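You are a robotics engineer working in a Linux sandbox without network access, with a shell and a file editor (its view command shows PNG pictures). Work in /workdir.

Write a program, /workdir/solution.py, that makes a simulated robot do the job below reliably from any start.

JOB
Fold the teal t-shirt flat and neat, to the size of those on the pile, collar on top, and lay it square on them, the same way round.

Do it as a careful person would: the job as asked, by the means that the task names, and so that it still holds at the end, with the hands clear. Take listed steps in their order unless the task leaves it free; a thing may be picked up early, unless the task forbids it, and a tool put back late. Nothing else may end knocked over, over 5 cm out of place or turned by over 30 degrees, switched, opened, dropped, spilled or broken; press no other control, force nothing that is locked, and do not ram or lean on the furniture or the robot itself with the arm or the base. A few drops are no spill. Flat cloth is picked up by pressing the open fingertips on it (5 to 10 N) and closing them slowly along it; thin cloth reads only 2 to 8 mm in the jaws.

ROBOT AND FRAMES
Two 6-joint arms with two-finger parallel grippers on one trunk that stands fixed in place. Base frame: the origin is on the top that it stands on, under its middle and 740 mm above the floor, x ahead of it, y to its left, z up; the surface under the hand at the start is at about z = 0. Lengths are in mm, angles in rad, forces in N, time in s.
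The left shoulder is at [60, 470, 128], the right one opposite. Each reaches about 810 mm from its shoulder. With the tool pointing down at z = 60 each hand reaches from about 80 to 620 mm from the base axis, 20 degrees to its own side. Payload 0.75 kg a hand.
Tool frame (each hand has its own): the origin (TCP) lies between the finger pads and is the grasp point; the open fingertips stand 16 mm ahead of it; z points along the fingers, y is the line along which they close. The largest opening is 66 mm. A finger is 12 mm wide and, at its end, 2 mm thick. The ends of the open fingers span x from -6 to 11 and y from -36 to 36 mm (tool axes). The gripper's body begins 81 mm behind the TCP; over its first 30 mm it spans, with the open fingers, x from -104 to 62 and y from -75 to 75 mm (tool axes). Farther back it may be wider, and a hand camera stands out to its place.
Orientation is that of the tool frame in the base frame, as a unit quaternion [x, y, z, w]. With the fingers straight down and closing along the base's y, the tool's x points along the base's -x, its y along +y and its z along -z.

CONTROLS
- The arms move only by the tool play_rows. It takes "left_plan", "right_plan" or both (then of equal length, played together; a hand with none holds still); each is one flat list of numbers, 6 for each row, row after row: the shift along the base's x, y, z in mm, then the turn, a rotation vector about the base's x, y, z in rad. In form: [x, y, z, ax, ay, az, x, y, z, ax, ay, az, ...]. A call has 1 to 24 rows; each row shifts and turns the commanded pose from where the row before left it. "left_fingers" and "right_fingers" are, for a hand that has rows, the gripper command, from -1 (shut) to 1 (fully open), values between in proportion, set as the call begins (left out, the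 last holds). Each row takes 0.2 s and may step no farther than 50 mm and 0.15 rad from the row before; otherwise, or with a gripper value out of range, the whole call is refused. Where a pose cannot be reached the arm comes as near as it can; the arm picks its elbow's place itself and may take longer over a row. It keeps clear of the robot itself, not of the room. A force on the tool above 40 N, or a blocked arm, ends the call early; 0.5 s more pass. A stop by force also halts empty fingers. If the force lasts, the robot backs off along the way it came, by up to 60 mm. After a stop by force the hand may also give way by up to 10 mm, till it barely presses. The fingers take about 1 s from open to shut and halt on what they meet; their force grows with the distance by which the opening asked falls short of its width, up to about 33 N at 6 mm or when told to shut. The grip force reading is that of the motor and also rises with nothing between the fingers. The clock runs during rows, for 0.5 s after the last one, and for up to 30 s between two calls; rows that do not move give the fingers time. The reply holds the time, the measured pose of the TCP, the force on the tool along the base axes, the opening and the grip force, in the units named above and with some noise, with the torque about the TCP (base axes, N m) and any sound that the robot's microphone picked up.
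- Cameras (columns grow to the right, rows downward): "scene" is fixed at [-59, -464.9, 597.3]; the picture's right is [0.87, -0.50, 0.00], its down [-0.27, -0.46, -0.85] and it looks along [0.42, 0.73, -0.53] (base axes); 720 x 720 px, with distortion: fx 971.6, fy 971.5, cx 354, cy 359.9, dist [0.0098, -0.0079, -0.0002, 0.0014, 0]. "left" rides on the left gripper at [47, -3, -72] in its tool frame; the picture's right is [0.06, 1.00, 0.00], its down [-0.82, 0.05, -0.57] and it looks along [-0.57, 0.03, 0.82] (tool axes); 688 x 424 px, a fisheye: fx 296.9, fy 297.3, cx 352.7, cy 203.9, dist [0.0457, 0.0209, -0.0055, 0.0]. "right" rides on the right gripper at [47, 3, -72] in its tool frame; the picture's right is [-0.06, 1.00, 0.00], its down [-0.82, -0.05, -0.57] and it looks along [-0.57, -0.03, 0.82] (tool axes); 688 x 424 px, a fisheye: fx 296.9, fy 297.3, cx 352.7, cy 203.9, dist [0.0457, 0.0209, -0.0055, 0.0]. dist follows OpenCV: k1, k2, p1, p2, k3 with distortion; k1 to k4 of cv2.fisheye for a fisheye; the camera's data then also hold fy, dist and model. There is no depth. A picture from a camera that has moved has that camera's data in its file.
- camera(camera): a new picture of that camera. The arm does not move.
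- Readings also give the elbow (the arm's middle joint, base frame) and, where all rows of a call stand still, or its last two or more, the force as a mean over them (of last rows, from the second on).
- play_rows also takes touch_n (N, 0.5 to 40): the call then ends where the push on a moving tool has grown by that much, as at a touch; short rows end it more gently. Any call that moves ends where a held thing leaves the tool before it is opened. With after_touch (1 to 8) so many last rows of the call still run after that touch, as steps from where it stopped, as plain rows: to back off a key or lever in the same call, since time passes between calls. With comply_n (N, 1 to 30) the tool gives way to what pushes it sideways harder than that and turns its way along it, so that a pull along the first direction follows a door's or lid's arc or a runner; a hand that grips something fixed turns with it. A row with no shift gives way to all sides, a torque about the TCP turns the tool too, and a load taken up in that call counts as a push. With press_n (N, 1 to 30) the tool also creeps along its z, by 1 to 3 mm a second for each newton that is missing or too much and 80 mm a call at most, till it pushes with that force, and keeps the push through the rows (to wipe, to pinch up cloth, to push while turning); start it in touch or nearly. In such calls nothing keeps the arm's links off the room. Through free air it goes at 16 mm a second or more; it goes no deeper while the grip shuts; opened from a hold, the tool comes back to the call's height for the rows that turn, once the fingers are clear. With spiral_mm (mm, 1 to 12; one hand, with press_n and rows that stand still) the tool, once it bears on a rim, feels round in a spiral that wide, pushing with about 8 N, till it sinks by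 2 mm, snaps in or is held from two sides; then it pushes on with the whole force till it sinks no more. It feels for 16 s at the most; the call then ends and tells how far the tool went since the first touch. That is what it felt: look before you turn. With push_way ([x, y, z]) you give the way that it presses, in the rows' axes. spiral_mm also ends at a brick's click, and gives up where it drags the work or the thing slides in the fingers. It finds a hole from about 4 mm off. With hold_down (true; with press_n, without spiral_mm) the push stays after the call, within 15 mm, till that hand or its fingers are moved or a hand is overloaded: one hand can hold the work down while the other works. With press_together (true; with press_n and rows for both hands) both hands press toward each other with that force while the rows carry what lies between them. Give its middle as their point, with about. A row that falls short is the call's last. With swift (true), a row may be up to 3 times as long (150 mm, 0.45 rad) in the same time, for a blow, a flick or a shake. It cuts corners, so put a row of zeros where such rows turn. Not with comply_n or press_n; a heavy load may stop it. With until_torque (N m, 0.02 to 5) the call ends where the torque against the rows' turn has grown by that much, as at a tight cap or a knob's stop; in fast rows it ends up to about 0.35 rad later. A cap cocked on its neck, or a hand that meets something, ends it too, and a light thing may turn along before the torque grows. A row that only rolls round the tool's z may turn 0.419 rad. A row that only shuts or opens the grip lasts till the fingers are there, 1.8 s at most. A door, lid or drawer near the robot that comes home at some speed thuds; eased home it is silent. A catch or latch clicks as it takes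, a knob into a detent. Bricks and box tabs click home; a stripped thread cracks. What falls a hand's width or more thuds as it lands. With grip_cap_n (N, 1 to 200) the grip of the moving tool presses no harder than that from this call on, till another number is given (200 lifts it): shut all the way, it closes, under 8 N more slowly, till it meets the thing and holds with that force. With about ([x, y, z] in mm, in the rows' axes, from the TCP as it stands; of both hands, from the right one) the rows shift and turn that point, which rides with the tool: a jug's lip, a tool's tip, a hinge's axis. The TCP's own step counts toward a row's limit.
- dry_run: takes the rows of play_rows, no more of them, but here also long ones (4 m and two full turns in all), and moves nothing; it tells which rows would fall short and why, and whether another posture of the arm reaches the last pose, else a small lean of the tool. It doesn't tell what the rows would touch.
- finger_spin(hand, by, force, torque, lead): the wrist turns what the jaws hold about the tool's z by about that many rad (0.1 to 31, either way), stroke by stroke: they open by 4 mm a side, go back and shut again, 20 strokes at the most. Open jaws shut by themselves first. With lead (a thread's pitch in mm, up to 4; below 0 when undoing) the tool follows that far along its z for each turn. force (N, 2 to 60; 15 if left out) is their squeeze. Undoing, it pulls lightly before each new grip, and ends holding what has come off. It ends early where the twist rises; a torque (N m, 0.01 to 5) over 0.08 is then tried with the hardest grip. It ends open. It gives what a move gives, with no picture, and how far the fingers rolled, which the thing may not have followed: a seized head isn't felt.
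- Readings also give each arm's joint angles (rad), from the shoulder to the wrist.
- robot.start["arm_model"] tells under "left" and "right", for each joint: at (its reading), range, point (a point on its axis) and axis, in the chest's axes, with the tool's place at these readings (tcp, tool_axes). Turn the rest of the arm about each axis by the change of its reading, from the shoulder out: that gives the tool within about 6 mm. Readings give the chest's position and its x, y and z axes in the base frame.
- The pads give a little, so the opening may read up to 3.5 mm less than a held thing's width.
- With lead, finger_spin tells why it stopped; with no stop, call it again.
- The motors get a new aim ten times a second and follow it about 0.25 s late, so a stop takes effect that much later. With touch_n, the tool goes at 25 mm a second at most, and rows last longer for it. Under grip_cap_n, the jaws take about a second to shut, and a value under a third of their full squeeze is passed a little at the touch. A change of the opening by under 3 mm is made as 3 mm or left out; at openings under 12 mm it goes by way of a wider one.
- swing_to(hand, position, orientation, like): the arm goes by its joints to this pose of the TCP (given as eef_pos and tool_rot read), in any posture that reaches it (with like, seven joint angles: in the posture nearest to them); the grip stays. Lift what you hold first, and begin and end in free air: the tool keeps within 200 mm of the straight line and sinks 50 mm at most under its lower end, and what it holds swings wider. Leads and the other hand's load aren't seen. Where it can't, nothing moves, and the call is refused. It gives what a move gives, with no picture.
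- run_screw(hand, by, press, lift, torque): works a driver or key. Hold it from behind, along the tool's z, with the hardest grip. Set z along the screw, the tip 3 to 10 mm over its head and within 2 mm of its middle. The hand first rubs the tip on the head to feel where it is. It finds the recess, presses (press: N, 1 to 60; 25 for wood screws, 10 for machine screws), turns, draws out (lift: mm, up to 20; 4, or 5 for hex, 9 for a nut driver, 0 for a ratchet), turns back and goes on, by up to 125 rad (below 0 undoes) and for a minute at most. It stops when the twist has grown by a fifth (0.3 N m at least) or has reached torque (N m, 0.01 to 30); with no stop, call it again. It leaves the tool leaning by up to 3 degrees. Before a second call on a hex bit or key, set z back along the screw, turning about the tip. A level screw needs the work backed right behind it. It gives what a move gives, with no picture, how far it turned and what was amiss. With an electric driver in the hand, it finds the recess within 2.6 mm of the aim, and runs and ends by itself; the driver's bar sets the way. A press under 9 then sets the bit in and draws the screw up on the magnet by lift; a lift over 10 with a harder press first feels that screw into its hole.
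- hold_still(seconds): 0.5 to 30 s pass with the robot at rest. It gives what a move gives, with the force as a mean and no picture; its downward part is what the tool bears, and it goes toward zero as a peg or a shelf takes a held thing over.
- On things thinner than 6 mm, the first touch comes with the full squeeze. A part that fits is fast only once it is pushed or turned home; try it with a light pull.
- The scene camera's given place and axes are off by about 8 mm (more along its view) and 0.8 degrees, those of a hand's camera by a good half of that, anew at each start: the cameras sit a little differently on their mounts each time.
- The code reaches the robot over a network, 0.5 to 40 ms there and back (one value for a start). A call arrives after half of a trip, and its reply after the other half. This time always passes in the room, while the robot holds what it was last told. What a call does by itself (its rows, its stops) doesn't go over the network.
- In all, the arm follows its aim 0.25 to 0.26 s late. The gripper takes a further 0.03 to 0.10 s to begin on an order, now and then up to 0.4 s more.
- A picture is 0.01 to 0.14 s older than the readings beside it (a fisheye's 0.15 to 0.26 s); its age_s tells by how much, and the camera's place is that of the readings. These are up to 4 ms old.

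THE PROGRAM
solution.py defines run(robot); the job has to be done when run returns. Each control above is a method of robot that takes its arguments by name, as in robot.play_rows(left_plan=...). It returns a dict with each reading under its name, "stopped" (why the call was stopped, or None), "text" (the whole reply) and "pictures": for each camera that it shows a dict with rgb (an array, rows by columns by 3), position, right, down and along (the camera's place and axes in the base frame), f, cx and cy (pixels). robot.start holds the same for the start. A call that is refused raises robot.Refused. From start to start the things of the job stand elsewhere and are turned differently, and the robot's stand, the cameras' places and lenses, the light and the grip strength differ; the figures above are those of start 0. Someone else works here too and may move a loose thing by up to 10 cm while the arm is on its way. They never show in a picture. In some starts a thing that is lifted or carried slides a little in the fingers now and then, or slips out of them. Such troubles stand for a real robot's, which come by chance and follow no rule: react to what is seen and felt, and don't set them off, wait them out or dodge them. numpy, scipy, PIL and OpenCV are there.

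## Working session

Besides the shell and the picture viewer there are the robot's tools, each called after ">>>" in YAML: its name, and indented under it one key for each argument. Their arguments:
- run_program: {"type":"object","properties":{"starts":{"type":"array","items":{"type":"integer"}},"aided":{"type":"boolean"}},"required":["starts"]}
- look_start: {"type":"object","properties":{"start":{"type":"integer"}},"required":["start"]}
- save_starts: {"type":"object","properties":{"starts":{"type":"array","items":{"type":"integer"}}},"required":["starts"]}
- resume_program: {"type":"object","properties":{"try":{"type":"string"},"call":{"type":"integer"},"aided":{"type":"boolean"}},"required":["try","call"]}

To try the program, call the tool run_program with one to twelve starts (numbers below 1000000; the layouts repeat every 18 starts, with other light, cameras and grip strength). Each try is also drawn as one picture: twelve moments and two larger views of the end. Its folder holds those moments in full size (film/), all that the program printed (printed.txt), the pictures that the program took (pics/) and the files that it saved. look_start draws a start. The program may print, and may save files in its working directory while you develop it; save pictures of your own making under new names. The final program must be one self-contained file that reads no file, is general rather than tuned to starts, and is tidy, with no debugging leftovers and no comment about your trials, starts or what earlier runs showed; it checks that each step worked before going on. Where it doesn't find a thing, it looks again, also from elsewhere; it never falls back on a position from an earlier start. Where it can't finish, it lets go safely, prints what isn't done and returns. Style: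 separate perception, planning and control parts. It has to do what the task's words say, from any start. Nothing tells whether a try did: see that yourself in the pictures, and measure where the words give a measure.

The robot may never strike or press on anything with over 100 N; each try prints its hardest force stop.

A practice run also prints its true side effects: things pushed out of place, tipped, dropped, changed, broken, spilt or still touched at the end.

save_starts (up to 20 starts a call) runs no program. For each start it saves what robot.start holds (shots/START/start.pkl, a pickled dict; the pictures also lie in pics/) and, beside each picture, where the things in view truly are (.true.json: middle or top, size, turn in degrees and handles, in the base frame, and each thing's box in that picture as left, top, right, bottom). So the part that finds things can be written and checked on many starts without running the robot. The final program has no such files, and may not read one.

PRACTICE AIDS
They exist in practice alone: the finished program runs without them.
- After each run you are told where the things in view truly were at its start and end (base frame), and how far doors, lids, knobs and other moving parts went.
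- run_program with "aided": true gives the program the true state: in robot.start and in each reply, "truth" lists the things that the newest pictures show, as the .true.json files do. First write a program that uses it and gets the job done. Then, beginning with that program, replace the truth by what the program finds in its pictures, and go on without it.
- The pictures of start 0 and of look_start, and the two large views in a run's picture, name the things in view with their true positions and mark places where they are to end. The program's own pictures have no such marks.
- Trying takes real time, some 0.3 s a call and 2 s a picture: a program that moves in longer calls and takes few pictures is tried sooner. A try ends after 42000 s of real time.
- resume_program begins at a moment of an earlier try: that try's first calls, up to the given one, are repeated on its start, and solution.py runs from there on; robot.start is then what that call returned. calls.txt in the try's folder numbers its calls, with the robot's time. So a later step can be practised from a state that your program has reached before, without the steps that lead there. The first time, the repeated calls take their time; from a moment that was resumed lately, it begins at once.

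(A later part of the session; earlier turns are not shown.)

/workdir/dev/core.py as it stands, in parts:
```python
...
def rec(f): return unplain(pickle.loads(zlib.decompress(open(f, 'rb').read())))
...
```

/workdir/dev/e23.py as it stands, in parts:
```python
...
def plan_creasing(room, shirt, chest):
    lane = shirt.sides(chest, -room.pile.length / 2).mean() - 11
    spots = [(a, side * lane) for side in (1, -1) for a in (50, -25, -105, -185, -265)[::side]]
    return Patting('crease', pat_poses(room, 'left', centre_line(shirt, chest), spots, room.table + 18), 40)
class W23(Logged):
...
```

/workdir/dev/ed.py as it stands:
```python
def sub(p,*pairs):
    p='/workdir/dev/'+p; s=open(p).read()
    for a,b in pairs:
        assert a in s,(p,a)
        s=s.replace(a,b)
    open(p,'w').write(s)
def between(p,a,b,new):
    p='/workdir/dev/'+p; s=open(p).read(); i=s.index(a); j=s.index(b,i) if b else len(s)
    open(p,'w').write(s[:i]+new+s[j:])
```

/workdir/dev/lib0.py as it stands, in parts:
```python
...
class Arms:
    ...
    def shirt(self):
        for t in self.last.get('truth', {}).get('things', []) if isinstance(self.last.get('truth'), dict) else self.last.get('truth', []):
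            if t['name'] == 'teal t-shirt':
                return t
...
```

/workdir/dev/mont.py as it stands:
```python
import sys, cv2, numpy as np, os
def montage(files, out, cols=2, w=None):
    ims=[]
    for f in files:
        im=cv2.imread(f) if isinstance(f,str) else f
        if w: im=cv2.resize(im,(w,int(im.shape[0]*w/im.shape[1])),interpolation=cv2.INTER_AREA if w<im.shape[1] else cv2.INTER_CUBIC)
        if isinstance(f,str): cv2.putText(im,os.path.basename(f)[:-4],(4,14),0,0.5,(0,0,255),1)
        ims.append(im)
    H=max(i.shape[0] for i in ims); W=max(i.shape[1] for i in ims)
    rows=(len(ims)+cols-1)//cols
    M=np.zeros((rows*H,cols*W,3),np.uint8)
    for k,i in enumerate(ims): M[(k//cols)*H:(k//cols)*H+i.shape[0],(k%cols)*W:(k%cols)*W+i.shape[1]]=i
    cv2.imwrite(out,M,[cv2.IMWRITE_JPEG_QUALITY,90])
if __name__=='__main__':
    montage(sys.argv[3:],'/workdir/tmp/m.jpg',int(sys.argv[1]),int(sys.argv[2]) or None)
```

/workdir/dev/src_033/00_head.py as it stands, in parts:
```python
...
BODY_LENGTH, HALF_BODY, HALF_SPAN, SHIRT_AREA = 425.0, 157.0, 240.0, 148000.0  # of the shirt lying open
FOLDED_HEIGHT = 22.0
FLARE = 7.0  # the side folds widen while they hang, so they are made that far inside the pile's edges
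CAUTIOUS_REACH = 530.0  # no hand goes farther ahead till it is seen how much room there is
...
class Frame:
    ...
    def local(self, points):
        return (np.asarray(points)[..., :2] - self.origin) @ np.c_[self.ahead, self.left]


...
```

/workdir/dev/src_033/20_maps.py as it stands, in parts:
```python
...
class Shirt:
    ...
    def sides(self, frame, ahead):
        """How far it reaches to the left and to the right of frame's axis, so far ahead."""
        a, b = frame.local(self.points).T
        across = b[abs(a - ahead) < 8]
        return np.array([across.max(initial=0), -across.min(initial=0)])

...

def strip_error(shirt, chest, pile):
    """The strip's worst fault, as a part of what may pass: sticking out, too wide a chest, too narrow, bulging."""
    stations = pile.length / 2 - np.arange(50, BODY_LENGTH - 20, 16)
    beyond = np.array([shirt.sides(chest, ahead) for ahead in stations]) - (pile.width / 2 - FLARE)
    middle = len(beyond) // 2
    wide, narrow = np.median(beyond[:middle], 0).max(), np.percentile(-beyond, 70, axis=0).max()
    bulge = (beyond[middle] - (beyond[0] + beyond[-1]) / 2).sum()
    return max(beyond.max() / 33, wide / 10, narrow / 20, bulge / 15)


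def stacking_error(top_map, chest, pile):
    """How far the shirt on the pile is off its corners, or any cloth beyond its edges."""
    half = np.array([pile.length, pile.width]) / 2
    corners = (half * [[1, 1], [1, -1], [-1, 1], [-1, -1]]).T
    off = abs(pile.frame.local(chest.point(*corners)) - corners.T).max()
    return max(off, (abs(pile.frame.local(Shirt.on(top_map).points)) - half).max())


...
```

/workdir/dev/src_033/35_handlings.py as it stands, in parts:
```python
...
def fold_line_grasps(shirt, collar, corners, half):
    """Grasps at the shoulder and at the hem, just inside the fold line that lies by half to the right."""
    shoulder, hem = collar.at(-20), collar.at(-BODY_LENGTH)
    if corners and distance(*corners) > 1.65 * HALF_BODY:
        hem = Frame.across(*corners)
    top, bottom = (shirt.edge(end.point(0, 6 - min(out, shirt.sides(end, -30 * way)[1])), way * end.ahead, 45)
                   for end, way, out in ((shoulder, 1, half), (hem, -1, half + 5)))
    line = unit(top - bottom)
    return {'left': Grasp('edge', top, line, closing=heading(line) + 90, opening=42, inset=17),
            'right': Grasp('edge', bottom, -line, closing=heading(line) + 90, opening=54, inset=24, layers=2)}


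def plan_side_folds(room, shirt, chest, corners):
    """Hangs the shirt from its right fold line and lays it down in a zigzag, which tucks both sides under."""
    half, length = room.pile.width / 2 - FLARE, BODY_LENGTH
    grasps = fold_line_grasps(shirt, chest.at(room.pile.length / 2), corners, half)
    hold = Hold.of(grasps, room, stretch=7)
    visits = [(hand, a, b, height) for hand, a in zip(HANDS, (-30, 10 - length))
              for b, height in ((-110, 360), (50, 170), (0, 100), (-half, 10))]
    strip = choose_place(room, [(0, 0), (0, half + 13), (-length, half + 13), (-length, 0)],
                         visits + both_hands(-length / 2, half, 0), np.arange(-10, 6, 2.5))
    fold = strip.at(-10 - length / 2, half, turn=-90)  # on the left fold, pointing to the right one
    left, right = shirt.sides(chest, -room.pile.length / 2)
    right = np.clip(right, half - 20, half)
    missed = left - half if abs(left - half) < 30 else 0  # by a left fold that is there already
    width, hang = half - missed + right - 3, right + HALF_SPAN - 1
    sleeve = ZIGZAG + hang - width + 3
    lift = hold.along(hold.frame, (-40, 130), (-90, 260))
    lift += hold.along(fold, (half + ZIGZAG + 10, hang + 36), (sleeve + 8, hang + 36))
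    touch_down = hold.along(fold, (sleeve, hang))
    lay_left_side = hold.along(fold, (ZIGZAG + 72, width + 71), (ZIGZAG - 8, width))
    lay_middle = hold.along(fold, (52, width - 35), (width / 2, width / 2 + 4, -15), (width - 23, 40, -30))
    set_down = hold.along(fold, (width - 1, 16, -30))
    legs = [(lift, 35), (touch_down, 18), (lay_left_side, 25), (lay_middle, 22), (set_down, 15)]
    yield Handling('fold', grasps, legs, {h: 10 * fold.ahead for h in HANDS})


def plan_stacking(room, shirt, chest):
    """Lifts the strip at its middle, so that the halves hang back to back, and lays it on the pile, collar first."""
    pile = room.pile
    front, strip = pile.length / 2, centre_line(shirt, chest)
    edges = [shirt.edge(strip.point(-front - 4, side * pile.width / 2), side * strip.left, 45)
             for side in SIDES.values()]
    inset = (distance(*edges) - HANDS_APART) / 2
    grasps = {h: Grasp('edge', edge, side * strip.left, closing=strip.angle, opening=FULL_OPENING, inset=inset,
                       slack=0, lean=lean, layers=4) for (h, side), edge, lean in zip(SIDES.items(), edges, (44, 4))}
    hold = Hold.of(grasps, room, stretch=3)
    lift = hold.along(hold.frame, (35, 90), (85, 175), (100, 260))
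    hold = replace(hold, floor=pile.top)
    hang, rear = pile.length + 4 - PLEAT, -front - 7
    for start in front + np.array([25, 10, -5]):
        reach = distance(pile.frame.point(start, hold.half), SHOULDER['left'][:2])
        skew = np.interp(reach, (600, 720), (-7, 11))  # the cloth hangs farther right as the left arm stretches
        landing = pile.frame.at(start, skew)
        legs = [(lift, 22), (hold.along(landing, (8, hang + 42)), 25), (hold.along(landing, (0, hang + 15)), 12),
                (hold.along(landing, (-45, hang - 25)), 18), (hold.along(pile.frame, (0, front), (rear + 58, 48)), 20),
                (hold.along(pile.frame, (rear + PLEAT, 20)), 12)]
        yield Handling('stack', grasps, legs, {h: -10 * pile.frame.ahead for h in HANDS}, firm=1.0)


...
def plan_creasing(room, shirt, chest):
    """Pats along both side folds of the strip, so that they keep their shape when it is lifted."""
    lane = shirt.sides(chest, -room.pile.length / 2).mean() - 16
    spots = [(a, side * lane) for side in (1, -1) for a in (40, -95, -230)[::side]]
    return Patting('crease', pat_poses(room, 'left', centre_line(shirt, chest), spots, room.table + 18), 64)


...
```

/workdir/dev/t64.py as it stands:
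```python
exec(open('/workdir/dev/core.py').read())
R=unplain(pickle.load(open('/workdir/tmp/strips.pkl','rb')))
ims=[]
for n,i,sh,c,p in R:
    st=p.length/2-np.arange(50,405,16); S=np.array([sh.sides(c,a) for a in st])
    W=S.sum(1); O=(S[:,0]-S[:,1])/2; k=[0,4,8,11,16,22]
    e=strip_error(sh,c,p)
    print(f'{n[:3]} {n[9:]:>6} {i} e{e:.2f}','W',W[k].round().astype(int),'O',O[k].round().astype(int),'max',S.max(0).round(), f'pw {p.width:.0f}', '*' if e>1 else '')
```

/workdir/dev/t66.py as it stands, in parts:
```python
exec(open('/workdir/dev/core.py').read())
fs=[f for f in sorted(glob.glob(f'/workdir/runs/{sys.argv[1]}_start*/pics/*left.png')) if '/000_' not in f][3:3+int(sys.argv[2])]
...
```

View /workdir/tmp/m.jpg

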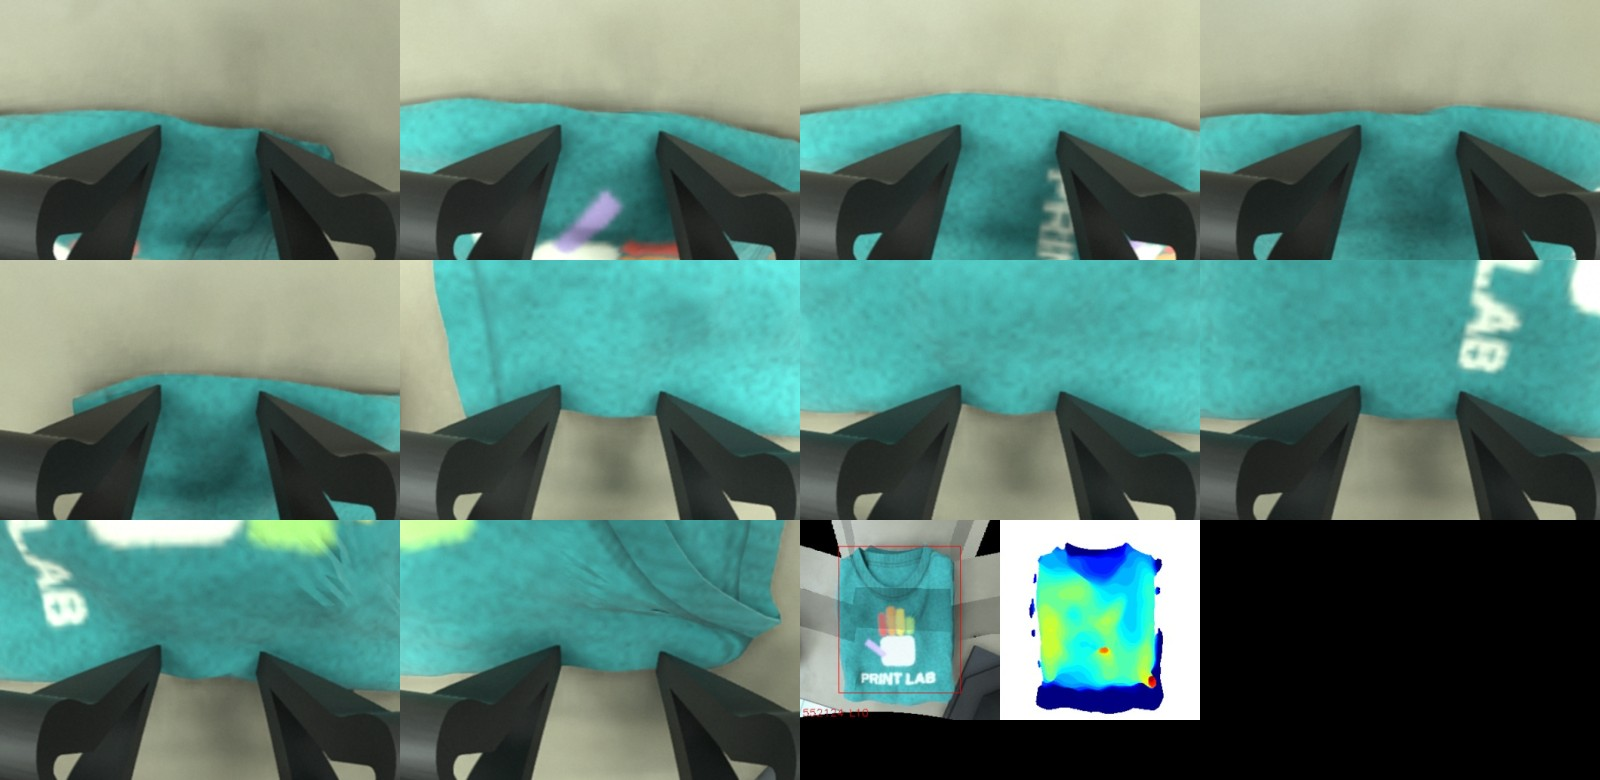

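```bash
cd /workdir/dev; cat > t67.py <<'E'
exec(open('/workdir/dev/core.py').read())
ims=[]
for r in sys.argv[1:]:
    fs=[f for f in sorted(glob.glob(f'/workdir/runs/{r}/pics/*right.png'))]
    for f in (fs[-6],fs[-3]):
        im=cv2.imread(f)[0:330,170:530].copy(); cv2.putText(im,r,(4,320),0,.6,(0,0,255),1); ims.append(cv2.resize(im,None,fx=2,fy=2,interpolation=cv2.INTER_CUBIC))
montage(ims,'/workdir/tmp/m.jpg',4 if len(ims)>4 else 2,400 if len(ims)>4 else 640)
E
python3 t67.py 033_start552124 034_start552124; grep -h "^K" ../runs/034_start552124/log.txt | cut -c1-260; python3 - <<'E'
exec(open('/workdir/dev/core.py').read())
for f in sorted(glob.glob('/workdir/runs/034_start*/*_pile.pkl')):
  d=rec(f); p=d['room'].pile
  for t in d['truth']:
    if 'shirt' in t['name'] and t['top_z']>40: print(f[-10:],t['name'],p.frame.local(t['centre']).round(),p.frame.local(t['corners']).round().tolist(),t['top_z'])
E
```

```text
K pile t=263.2 w=796
K survey t=273.1 w=805 open=0.47 top=16.0 own=[[114, 81, 2], [115, 48, 1], [416, 165, -3], [423, 27, -5]] neck=[520.0, 113.0, -6.0]
K plan t=273.1 w=809 stack cost 317 end [array([  45., -213.,   65.]), array([  79., -290.,   65.])]
K aim t=281.9 w=816 shift=[12.  1.  3. -1.] differs=[7.8 2.2]
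K pressed t=286.0 w=845 | l [309 133  -9] e=[ 3.2 -3.7  9. ] yaw=-85 tilt=[  4 -43] g=65.8 F=[-4  4 11] | r [316  51  -9] e=[1.5 2.3 2. ] yaw=-85 tilt=[0 4] g=65.5 F=[ 2  3 11]
K shut t=292.5 w=958 | l [309 133  -9] e=[ 5.4 -5.7  8.9] yaw=-85 tilt=[  4 -43] g=7.0 F=[-1  1 10] | r [316  51  -9] e=[2.9 3.3 2. ] yaw=-85 tilt=[0 4] g=6.5 F=[ 0  2 12]
K at t=293.6 w=973 | l [314 128  25] e=[-1.3  3.1 -1.5] yaw=-85 tilt=[  3 -41] g=6.8 F=[ 0  0 -4] | r [319  54  18] e=[ 1.6  3.3 13.6] yaw=-85 tilt=[0 3] g=6.2 F=[ -6 -11  -2]
K at t=297.0 w=1006 | l [406 141 254] e=[-3.  -4.1  0.6] yaw=-86 tilt=[  3 -44] g=6.8 F=[-1 -1 -3] | r [413  61 248] e=[-3.1  1.5 -8.1] yaw=-85 tilt=[23 27] g=6.2 F=[ 9 13  4]
K at t=300.3 w=1044 | l [ 255 -126  281] e=[ 3.3  3.3 -0.8] yaw=-67 tilt=[ 19 -39] g=6.8 F=[-2  9 -4] | r [ 287 -199  274] e=[ 2.  -0.6  3.3] yaw=-67 tilt=[-2  5] g=6.2 F=[3 6 2]
K at t=301.6 w=1056 | l [ 247 -129  254] e=[2.3 0.  1. ] yaw=-66 tilt=[ 18 -39] g=6.8 F=[ 1 -5  3] | r [ 280 -202  247] e=[-0.4 -3.1 -0.7] yaw=-66 tilt=[-2  3] g=6.0 F=[4 5 2]
K at t=303.1 w=1079 | l [ 206 -147  214] e=[-0.3 -0.3  1.8] yaw=-66 tilt=[ 18 -41] g=6.8 F=[2 0 3] | r [ 239 -221  207] e=[-0.3  0.   0.1] yaw=-66 tilt=[-2  4] g=6.0 F=[3 5 3]
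K at t=306.1 w=1137 | l [  75 -202   96] e=[-2.3 -1.   1.2] yaw=-66 tilt=[  2 -48] g=6.8 F=[ 1 -2  3] | r [ 108 -275   89] e=[1.3 1.7 1.2] yaw=-66 tilt=[-25  -4] g=6.0 F=[2 2 1]
K at t=307.6 w=1173 | l [  46 -215   68] e=[ 1.1  0.  -3.7] yaw=-66 tilt=[ -6 -48] g=6.8 F=[0 8 2] | r [  78 -288   61] e=[ 0.5  1.  -1.8] yaw=-66 tilt=[-25 -11] g=6.0 F=[0 1 3]
K_pile.pkl folded teal t-shirt [-1.  1.] [[-117.0, -69.0], [87.0, -94.0], [90.0, 92.0], [-115.0, 71.0]] 52.0
Z_pile.pkl teal t-shirt [-22.   5.] [[-106.0, -72.0], [93.0, -73.0], [89.0, 87.0], [-100.0, 83.0]] 89.0
Z_pile.pkl folded teal t-shirt [-2.  1.] [[-118.0, -71.0], [88.0, -93.0], [88.0, 93.0], [-118.0, 70.0]] 52.0
Y_pile.pkl teal t-shirt [-25.   6.] [[-111.0, -72.0], [91.0, -74.0], [89.0, 91.0], [-118.0, 77.0]] 79.0
Y_pile.pkl folded teal t-shirt [-3.  0.] [[-118.0, -71.0], [87.0, -94.0], [87.0, 92.0], [-118.0, 70.0]] 53.0
```

View /workdir/tmp/m.jpg

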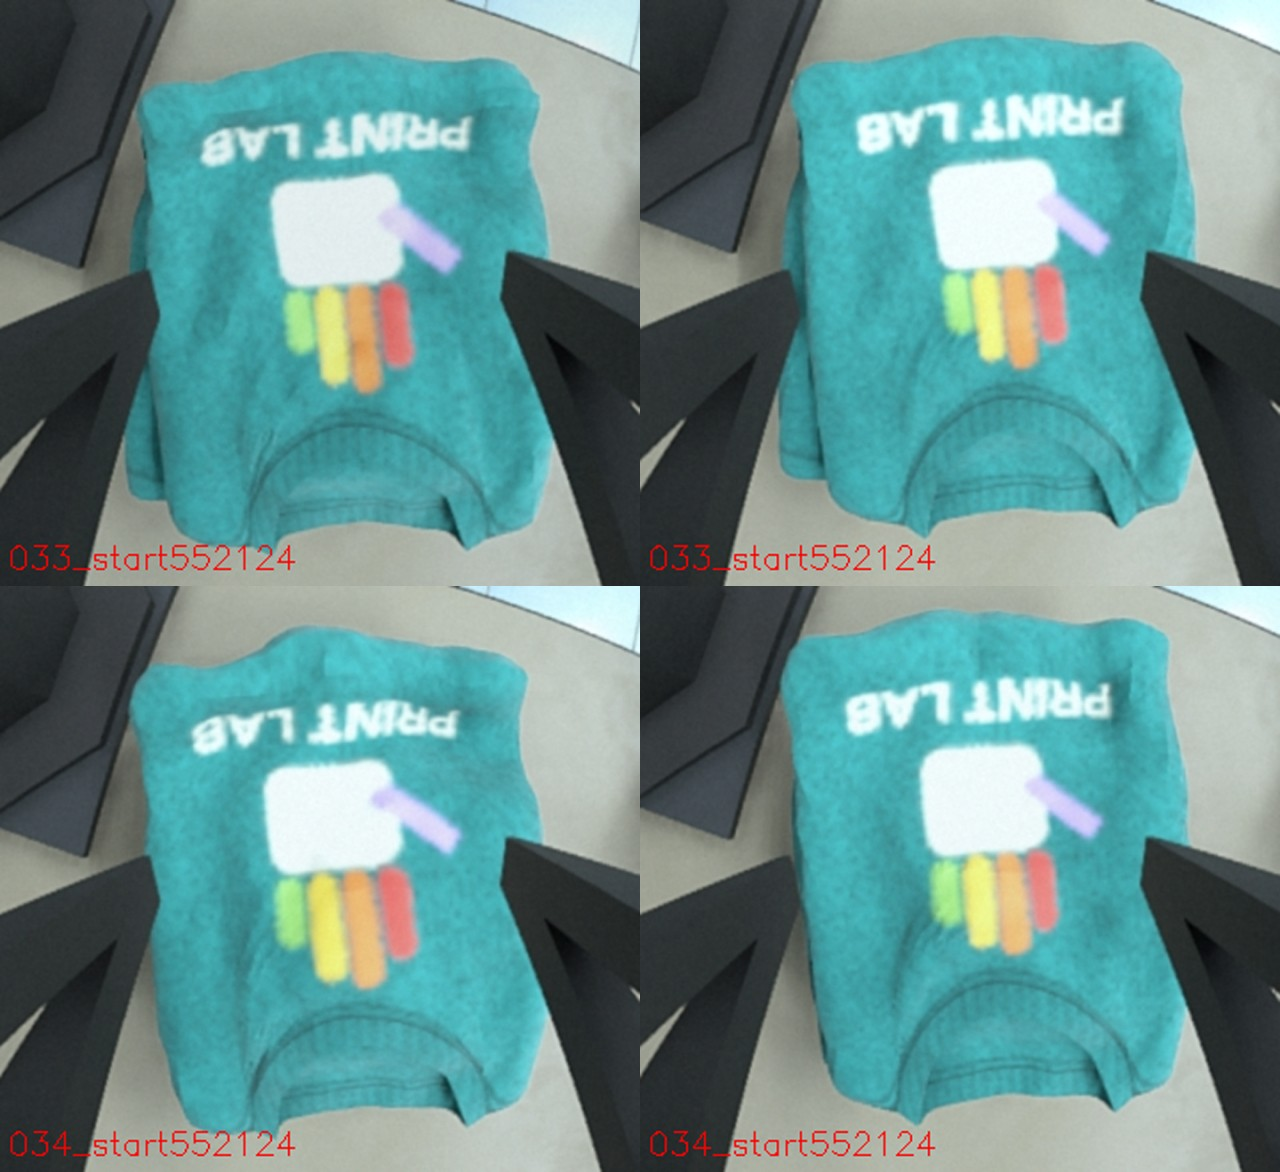

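```bash
cd /workdir/dev; python3 - <<'E'
from ed import sub, between
sub('src/00_head.py', ("FLARE = 7.0 ", "FLARE = 4.0 "))
between('src/20_maps.py', "def strip_error", "def stacking_error", '''def strip_error(shirt, chest, pile):
    """The strip's worst fault, as a part of what may pass: sticking out, a wrong width, bulging."""
    stations = pile.length / 2 - np.arange(50, BODY_LENGTH - 20, 16)
    beyond = np.array([shirt.sides(chest, ahead) for ahead in stations]) - (pile.width / 2 - FLARE)
    surplus = beyond.sum(1)
    bulge = surplus[len(surplus) // 2] - (surplus[0] + surplus[-1]) / 2
    return max(beyond.max() / 33, abs(np.median(surplus)) / 18, bulge / 20)


''')
sub('src/35_handlings.py',
 ("((shoulder, 1, half), (hem, -1, half + 5))", "((shoulder, 1, half - 4), (hem, -1, half + 5))"),
 ("""    missed = left - half if abs(left - half) < 30 else 0  # by a left fold that is there already
    width, hang = half - missed + right - 3, right + HALF_SPAN - 1
""", """    missed = left + right - 2 * half if abs(left - half) < 30 else 0  # by folds that are there already
    width, hang = 2 * half - missed / 2 - 3, right + HALF_SPAN - 1
"""),
 (""".mean() - 16
    spots = [(a, side * lane) for side in (1, -1) for a in (40, -95, -230)[::side]]""", """.mean() - 12
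    spots = [(a, side * lane) for side in (1, -1) for a in np.linspace(50, -265, 5)[::side]]"""),
 ("room.table + 18), 64)", "room.table + 18), 40)"),
 ("-front - 7\n", "-front - 4\n"))
E
diff -r src src_033; python3 mkclean.py; timeout 500 python3 fake2.py 9 | tail -3; python3 t64.py | grep '\*'; python3 pick.py 0 3 5 6 9 13 1 10 16 7 2 17
```

```text
diff -r src/00_head.py src_033/00_head.py
26c26
< FLARE = 4.0  # the side folds widen while they hang, so they are made that far inside the pile's edges
---
> FLARE = 7.0  # the side folds widen while they hang, so they are made that far inside the pile's edges
diff -r src/20_maps.py src_033/20_maps.py
310c310
<     """The strip's worst fault, as a part of what may pass: sticking out, a wrong width, bulging."""
---
>     """The strip's worst fault, as a part of what may pass: sticking out, too wide a chest, too narrow, bulging."""
313,315c313,316
<     surplus = beyond.sum(1)
<     bulge = surplus[len(surplus) // 2] - (surplus[0] + surplus[-1]) / 2
<     return max(beyond.max() / 33, abs(np.median(surplus)) / 18, bulge / 20)
---
>     middle = len(beyond) // 2
>     wide, narrow = np.median(beyond[:middle], 0).max(), np.percentile(-beyond, 70, axis=0).max()
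>     bulge = (beyond[middle] - (beyond[0] + beyond[-1]) / 2).sum()
>     return max(beyond.max() / 33, wide / 10, narrow / 20, bulge / 15)
diff -r src/35_handlings.py src_033/35_handlings.py
161c161
<                    for end, way, out in ((shoulder, 1, half - 4), (hem, -1, half + 5)))
---
>                    for end, way, out in ((shoulder, 1, half), (hem, -1, half + 5)))
179,180c179,180
<     missed = left + right - 2 * half if abs(left - half) < 30 else 0  # by folds that are there already
<     width, hang = 2 * half - missed / 2 - 3, right + HALF_SPAN - 1
---
>     missed = left - half if abs(left - half) < 30 else 0  # by a left fold that is there already
>     width, hang = half - missed + right - 3, right + HALF_SPAN - 1
204c204
<     hang, rear = pile.length + 4 - PLEAT, -front - 4
---
>     hang, rear = pile.length + 4 - PLEAT, -front - 7
235,237c235,237
<     lane = shirt.sides(chest, -room.pile.length / 2).mean() - 12
<     spots = [(a, side * lane) for side in (1, -1) for a in np.linspace(50, -265, 5)[::side]]
<     return Patting('crease', pat_poses(room, 'left', centre_line(shirt, chest), spots, room.table + 18), 40)
---
>     lane = shirt.sides(chest, -room.pile.length / 2).mean() - 16
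>     spots = [(a, side * lane) for side in (1, -1) for a in (40, -95, -230)[::side]]
>     return Patting('crease', pat_poses(room, 'left', centre_line(shirt, chest), spots, room.table + 18), 64)
1498 lines
Done.
9 t 340.0 cpu 40
030 206540 3 e1.16 W [131 163 152 153 148 143] O [-6 -5  7  8  8  3] max [85. 96.] pw 178 *
030 303342 3 e1.27 W [138 161 151 150 146 145] O [-1 -5  6  7  9  8] max [83. 92.] pw 178 *
030 405049 3 e1.37 W [137 167 160 150 143 145] O [-10 -21  -9  -1  -1  -1] max [ 74. 115.] pw 178 *
030 405049 4 e1.05 W [141 155 152 151 151 157] O [-7 -8  3  6  7  9] max [87. 97.] pw 178 *
030 439034 3 e1.12 W [139 169 148 151 150 148] O [ -4 -15   0   3   3   2] max [ 79. 101.] pw 178 *
032 158587 7 e1.22 W [129 139 145 148 156 170] O [ 2  7 16 18 22 29] max [114.  62.] pw 178 *
032 158587 8 e1.17 W [133 139 146 149 158 168] O [ 0  5 14 17 22 31] max [115.  66.] pw 178 *
032 294535 3 e1.26 W [125 156 144 147 146 150] O [ 5 -1  8  7  2 -7] max [81. 82.] pw 177 *
032 294535 4 e1.05 W [132 162 147 150 150 152] O [ 5 -2  9  8  3 -6] max [84. 83.] pw 177 *
032 485446 3 e1.02 W [154 167 151 153 148 147] O [-5 -8  0  1  4  5] max [78. 95.] pw 178 *
032 749713 3 e1.16 W [140 159 143 144 149 151] O [ -7 -11  -2   0   1   0] max [77. 99.] pw 178 *
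033 833713 4 e2.41 W [122 181 165 129 125 125] O [-10 -32 -20   2   4   6] max [ 68. 133.] pw 179 *
[624996, 343047, 947507, 367116, 238455, 495049, 519715, 184240, 961702, 84733, 676478, 694997]
```

>>> run_program:
  starts: [624996,343047,947507,367116,238455,495049,519715,184240,961702,84733,676478,694997]

```text
start 624996: the program ran to its end; ended at 399 s after 214 calls; force stops 0; side effects: none; picture: runs/035_start624996/film.png
truly, at the start (base frame, mm): teal t-shirt middle [312.0, 22.0, 24.0], its own corners (two of the hem, then the upper outer ends) [[281.0, 36.0, 1.0], [272.0, 12.0, 1.0], [329.0, -67.0, 1.0], [214.0, 90.0, 1.0]], the middle of its top edge [322.0, 68.0, 1.0], 25% lying open; folded teal t-shirt middle [137.0, -228.0, 49.0]; folded teal t-shirt middle [143.0, -226.0, 29.0]; folded teal t-shirt middle [135.0, -223.0, 9.0]; lint roller middle [503.0, 507.0, 25.0], turned -78.0 degrees
truly, at the end (base frame, mm): teal t-shirt middle [126.0, -230.0, 61.0], its own corners (two of the hem, then the upper outer ends) [[208.0, -182.0, 65.0], [229.0, -222.0, 55.0], [136.0, -171.0, 65.0], [166.0, -204.0, 57.0]], the middle of its top edge [232.0, -182.0, 60.0], 25% lying open; folded teal t-shirt middle [133.0, -230.0, 41.0]; folded teal t-shirt middle [141.0, -227.0, 25.0]; folded teal t-shirt middle [134.0, -224.0, 8.0]; lint roller middle [503.0, 507.0, 25.0], turned -78.0 degrees; sticky notes middle [565.0, -501.0, 5.0], turned -95.0 degrees
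Done.

start 343047: the program ran to its end; ended at 398 s after 216 calls; force stops 0; side effects: none; picture: runs/035_start343047/film.png
truly, at the start (base frame, mm): teal t-shirt middle [220.0, 105.0, 19.0], its own corners (two of the hem, then the upper outer ends) [[186.0, 105.0, -4.0], [188.0, 80.0, -4.0], [274.0, 33.0, -5.0], [102.0, 125.0, -5.0]], the middle of its top edge [209.0, 152.0, -4.0], 25% lying open; folded teal t-shirt middle [153.0, -257.0, 43.0]; folded teal t-shirt middle [159.0, -260.0, 23.0]; folded teal t-shirt middle [155.0, -252.0, 4.0]; lint roller middle [439.0, 562.0, 20.0], turned -75.0 degrees
truly, at the end (base frame, mm): teal t-shirt middle [147.0, -251.0, 56.0], its own corners (two of the hem, then the upper outer ends) [[239.0, -281.0, 58.0], [203.0, -323.0, 55.0], [217.0, -233.0, 59.0], [168.0, -264.0, 48.0]], the middle of its top edge [255.0, -282.0, 56.0], 27% lying open; folded teal t-shirt middle [148.0, -255.0, 36.0]; folded teal t-shirt middle [156.0, -259.0, 20.0]; folded teal t-shirt middle [154.0, -252.0, 3.0]; lint roller middle [439.0, 562.0, 20.0], turned -75.0 degrees; sticky notes middle [560.0, -441.0, -1.0], turned -92.0 degrees
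Done.

start 947507: the program ran to its end; ended at 407 s after 216 calls; force stops 0; side effects: none; picture: runs/035_start947507/film.png
truly, at the start (base frame, mm): teal t-shirt middle [225.0, 177.0, 17.0], its own corners (two of the hem, then the upper outer ends) [[192.0, 184.0, -6.0], [188.0, 159.0, -6.0], [261.0, 93.0, -7.0], [116.0, 224.0, -7.0]], the middle of its top edge [226.0, 224.0, -7.0], 25% lying open; sticky notes middle [551.0, -374.0, -3.0], turned -94.0 degrees; lint roller middle [471.0, 633.0, 18.0], turned -77.0 degrees; folded teal t-shirt middle [213.0, -156.0, 41.0]; folded teal t-shirt middle [218.0, -153.0, 21.0]; folded teal t-shirt middle [210.0, -153.0, 2.0]
truly, at the end (base frame, mm): teal t-shirt middle [206.0, -163.0, 53.0], its own corners (two of the hem, then the upper outer ends) [[264.0, -72.0, 58.0], [332.0, -148.0, 49.0], [201.0, -110.0, 64.0], [264.0, -164.0, 51.0]], the middle of its top edge [292.0, -96.0, 53.0], 27% lying open; folded teal t-shirt middle [212.0, -158.0, 35.0]; folded teal t-shirt middle [217.0, -154.0, 18.0]; folded teal t-shirt middle [209.0, -153.0, 1.0]; sticky notes middle [551.0, -374.0, -3.0], turned -94.0 degrees
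Done.

start 367116: the program ran to its end; ended at 391 s after 214 calls; force stops 0; side effects: none; picture: runs/035_start367116/film.png
truly, at the start (base frame, mm): teal t-shirt middle [305.0, 108.0, 24.0], its own corners (two of the hem, then the upper outer ends) [[279.0, 130.0, 1.0], [264.0, 110.0, 1.0], [297.0, 18.0, 0.0], [230.0, 201.0, 0.0]], the middle of its top edge [327.0, 150.0, 1.0], 25% lying open; sticky notes middle [507.0, -427.0, 4.0], turned -98.0 degrees; notebook middle [727.0, -374.0, 6.0], turned -174.0 degrees; lint roller middle [494.0, 583.0, 25.0], turned -81.0 degrees; folded teal t-shirt middle [103.0, -166.0, 48.0]
truly, at the end (base frame, mm): teal t-shirt middle [94.0, -163.0, 59.0], its own corners (two of the hem, then the upper outer ends) [[185.0, -132.0, 59.0], [192.0, -201.0, 57.0], [128.0, -114.0, 66.0], [139.0, -207.0, 62.0]], the middle of its top edge [207.0, -146.0, 59.0], 25% lying open; folded teal t-shirt middle [99.0, -165.0, 40.0]; folded teal t-shirt middle [107.0, -166.0, 24.0]; sticky notes middle [507.0, -427.0, 4.0], turned -98.0 degrees; folded teal t-shirt middle [101.0, -161.0, 7.0]; lint roller middle [494.0, 583.0, 25.0], turned -81.0 degrees
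Done.

start 238455: the program ran to its end; ended at 396 s after 215 calls; force stops 0; side effects: none; picture: runs/035_start238455/film.png
truly, at the start (base frame, mm): teal t-shirt middle [335.0, 42.0, 25.0], its own corners (two of the hem, then the upper outer ends) [[303.0, 54.0, 1.0], [296.0, 30.0, 1.0], [359.0, -45.0, 1.0], [233.0, 103.0, 1.0]], the middle of its top edge [342.0, 89.0, 1.0], 25% lying open; folded teal t-shirt middle [85.0, -235.0, 49.0]; folded teal t-shirt middle [91.0, -238.0, 29.0]; folded teal t-shirt middle [87.0, -231.0, 9.0]; lint roller middle [595.0, 490.0, 25.0], turned -91.0 degrees
truly, at the end (base frame, mm): teal t-shirt middle [72.0, -235.0, 62.0], its own corners (two of the hem, then the upper outer ends) [[168.0, -262.0, 62.0], [137.0, -323.0, 64.0], [133.0, -205.0, 65.0], [105.0, -274.0, 58.0]], the middle of its top edge [181.0, -269.0, 60.0], 26% lying open; folded teal t-shirt middle [83.0, -235.0, 43.0]; folded teal t-shirt middle [90.0, -238.0, 26.0]; folded teal t-shirt middle [86.0, -231.0, 9.0]; sticky notes middle [442.0, -509.0, 5.0], turned -108.0 degrees; lint roller middle [595.0, 490.0, 25.0], turned -91.0 degrees
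Done.

start 495049: the program ran to its end; ended at 395 s after 215 calls; force stops 0; side effects: none; picture: runs/035_start495049/film.png
truly, at the start (base frame, mm): teal t-shirt middle [286.0, -5.0, 24.0], its own corners (two of the hem, then the upper outer ends) [[261.0, 18.0, 1.0], [245.0, -2.0, 1.0], [275.0, -95.0, 0.0], [215.0, 90.0, 0.0]], the middle of its top edge [310.0, 36.0, 1.0], 25% lying open; folded teal t-shirt middle [135.0, -244.0, 48.0]; folded teal t-shirt middle [141.0, -246.0, 28.0]; folded teal t-shirt middle [136.0, -239.0, 9.0]; lint roller middle [591.0, 396.0, 25.0], turned -93.0 degrees
truly, at the end (base frame, mm): teal t-shirt middle [129.0, -242.0, 61.0], its own corners (two of the hem, then the upper outer ends) [[251.0, -207.0, 60.0], [213.0, -312.0, 61.0], [190.0, -213.0, 61.0], [168.0, -299.0, 62.0]], the middle of its top edge [233.0, -256.0, 65.0], 27% lying open; folded teal t-shirt middle [132.0, -243.0, 42.0]; folded teal t-shirt middle [140.0, -246.0, 26.0]; folded teal t-shirt middle [136.0, -239.0, 8.0]; sticky notes middle [394.0, -594.0, 4.0], turned -110.0 degrees
Done.

start 519715: the program ran to its end; ended at 400 s after 214 calls; force stops 0; side effects: none; picture: runs/035_start519715/film.png
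truly, at the start (base frame, mm): teal t-shirt middle [338.0, 93.0, 20.0], its own corners (two of the hem, then the upper outer ends) [[315.0, 118.0, -3.0], [298.0, 100.0, -3.0], [320.0, 5.0, -4.0], [275.0, 194.0, -4.0]], the middle of its top edge [366.0, 132.0, -3.0], 25% lying open; folded teal t-shirt middle [158.0, -179.0, 44.0]; folded teal t-shirt middle [164.0, -180.0, 24.0]; folded teal t-shirt middle [157.0, -175.0, 5.0]
truly, at the end (base frame, mm): teal t-shirt middle [154.0, -181.0, 55.0], its own corners (two of the hem, then the upper outer ends) [[264.0, -126.0, 56.0], [258.0, -220.0, 58.0], [191.0, -138.0, 60.0], [199.0, -236.0, 56.0]], the middle of its top edge [257.0, -167.0, 58.0], 25% lying open; folded teal t-shirt middle [155.0, -180.0, 37.0]; folded teal t-shirt middle [163.0, -180.0, 21.0]; folded teal t-shirt middle [157.0, -175.0, 4.0]; sticky notes middle [489.0, -498.0, 0.0], turned -103.0 degrees
Done.

start 184240: the program ran to its end; ended at 396 s after 215 calls; force stops 0; side effects: none; picture: runs/035_start184240/film.png
truly, at the start (base frame, mm): teal t-shirt middle [285.0, 160.0, 17.0], its own corners (two of the hem, then the upper outer ends) [[251.0, 159.0, -6.0], [254.0, 134.0, -6.0], [339.0, 87.0, -6.0], [168.0, 179.0, -7.0]], the middle of its top edge [274.0, 206.0, -6.0], 25% lying open; folded teal t-shirt middle [143.0, -214.0, 41.0]; lint roller middle [451.0, 598.0, 18.0], turned -76.0 degrees; folded teal t-shirt middle [148.0, -212.0, 22.0]; folded teal t-shirt middle [140.0, -210.0, 2.0]
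truly, at the end (base frame, mm): teal t-shirt middle [129.0, -219.0, 55.0], its own corners (two of the hem, then the upper outer ends) [[211.0, -149.0, 56.0], [257.0, -243.0, 54.0], [134.0, -156.0, 61.0], [180.0, -250.0, 55.0]], the middle of its top edge [231.0, -171.0, 53.0], 27% lying open; folded teal t-shirt middle [140.0, -216.0, 36.0]; folded teal t-shirt middle [147.0, -213.0, 19.0]; folded teal t-shirt middle [140.0, -210.0, 1.0]; lint roller middle [451.0, 598.0, 18.0], turned -76.0 degrees; sticky notes middle [565.0, -406.0, -3.0], turned -93.0 degrees
Done.

start 961702: the program ran to its end; ended at 395 s after 213 calls; force stops 0; side effects: none; picture: runs/035_start961702/film.png
truly, at the start (base frame, mm): teal t-shirt middle [266.0, 68.0, 23.0], its own corners (two of the hem, then the upper outer ends) [[236.0, 85.0, -1.0], [225.0, 62.0, -1.0], [275.0, -22.0, -1.0], [175.0, 145.0, -1.0]], the middle of its top edge [280.0, 113.0, -1.0], 25% lying open; folded teal t-shirt middle [154.0, -261.0, 47.0]; folded teal t-shirt middle [160.0, -263.0, 27.0]; folded teal t-shirt middle [154.0, -257.0, 7.0]; lint roller middle [551.0, 468.0, 24.0], turned -86.0 degrees
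truly, at the end (base frame, mm): teal t-shirt middle [143.0, -266.0, 61.0], its own corners (two of the hem, then the upper outer ends) [[261.0, -246.0, 60.0], [222.0, -322.0, 64.0], [196.0, -242.0, 65.0], [176.0, -315.0, 61.0]], the middle of its top edge [254.0, -289.0, 59.0], 26% lying open; folded teal t-shirt middle [151.0, -262.0, 42.0]; folded teal t-shirt middle [158.0, -263.0, 25.0]; folded teal t-shirt middle [154.0, -257.0, 7.0]; lint roller middle [551.0, 468.0, 24.0], turned -86.0 degrees; sticky notes middle [487.0, -540.0, 3.0], turned -103.0 degrees
Done.

start 84733: the program ran to its end; ended at 394 s after 215 calls; force stops 0; side effects: none; picture: runs/035_start84733/film.png
truly, at the start (base frame, mm): teal t-shirt middle [219.0, 73.0, 22.0], its own corners (two of the hem, then the upper outer ends) [[196.0, 98.0, -2.0], [179.0, 79.0, -2.0], [201.0, -16.0, -2.0], [156.0, 173.0, -2.0]], the middle of its top edge [247.0, 112.0, -2.0], 25% lying open; folded teal t-shirt middle [202.0, -238.0, 46.0]; folded teal t-shirt middle [208.0, -238.0, 26.0]; folded teal t-shirt middle [201.0, -233.0, 6.0]; lint roller middle [472.0, 559.0, 22.0], turned -78.0 degrees
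truly, at the end (base frame, mm): teal t-shirt middle [189.0, -237.0, 58.0], its own corners (two of the hem, then the upper outer ends) [[279.0, -177.0, 59.0], [307.0, -278.0, 54.0], [219.0, -196.0, 66.0], [242.0, -235.0, 52.0]], the middle of its top edge [298.0, -226.0, 56.0], 27% lying open; folded teal t-shirt middle [199.0, -239.0, 38.0]; folded teal t-shirt middle [207.0, -238.0, 22.0]; folded teal t-shirt middle [201.0, -233.0, 5.0]; lint roller middle [472.0, 559.0, 22.0], turned -78.0 degrees; sticky notes middle [534.0, -449.0, 2.0], turned -95.0 degrees
Done.

start 676478: the program ran to its end; ended at 407 s after 216 calls; force stops 0; side effects: none; picture: runs/035_start676478/film.png
truly, at the start (base frame, mm): teal t-shirt middle [220.0, 99.0, 19.0], its own corners (two of the hem, then the upper outer ends) [[187.0, 108.0, -5.0], [182.0, 83.0, -5.0], [250.0, 14.0, -5.0], [113.0, 152.0, -5.0]], the middle of its top edge [223.0, 147.0, -5.0], 25% lying open; folded teal t-shirt middle [119.0, -206.0, 43.0]; folded teal t-shirt middle [125.0, -204.0, 23.0]; folded teal t-shirt middle [117.0, -201.0, 3.0]; lint roller middle [466.0, 535.0, 19.0], turned -76.0 degrees
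truly, at the end (base frame, mm): teal t-shirt middle [99.0, -207.0, 54.0], its own corners (two of the hem, then the upper outer ends) [[177.0, -106.0, 57.0], [206.0, -224.0, 54.0], [116.0, -153.0, 56.0], [143.0, -232.0, 49.0]], the middle of its top edge [201.0, -168.0, 55.0], 28% lying open; folded teal t-shirt middle [113.0, -208.0, 35.0]; folded teal t-shirt middle [122.0, -205.0, 19.0]; folded teal t-shirt middle [116.0, -202.0, 2.0]; sticky notes middle [567.0, -470.0, -1.0], turned -93.0 degrees
Done.

start 694997: the program ran to its end; ended at 400 s after 215 calls; force stops 0; side effects: none; picture: runs/035_start694997/film.png
truly, at the start (base frame, mm): teal t-shirt middle [321.0, 146.0, 19.0], its own corners (two of the hem, then the upper outer ends) [[301.0, 173.0, -4.0], [282.0, 156.0, -4.0], [295.0, 59.0, -4.0], [267.0, 252.0, -4.0]], the middle of its top edge [352.0, 182.0, -4.0], 25% lying open; folded teal t-shirt middle [192.0, -158.0, 44.0]; folded teal t-shirt middle [198.0, -157.0, 24.0]; folded teal t-shirt middle [190.0, -154.0, 4.0]
truly, at the end (base frame, mm): teal t-shirt middle [184.0, -163.0, 54.0], its own corners (two of the hem, then the upper outer ends) [[280.0, -108.0, 63.0], [282.0, -169.0, 53.0], [194.0, -105.0, 59.0], [231.0, -214.0, 53.0]], the middle of its top edge [286.0, -119.0, 59.0], 25% lying open; folded teal t-shirt middle [189.0, -159.0, 36.0]; folded teal t-shirt middle [197.0, -158.0, 20.0]; folded teal t-shirt middle [190.0, -154.0, 3.0]; sticky notes middle [475.0, -444.0, 0.0], turned -102.0 degrees; lint roller middle [526.0, 564.0, 20.0], turned -85.0 degrees
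Done.
```

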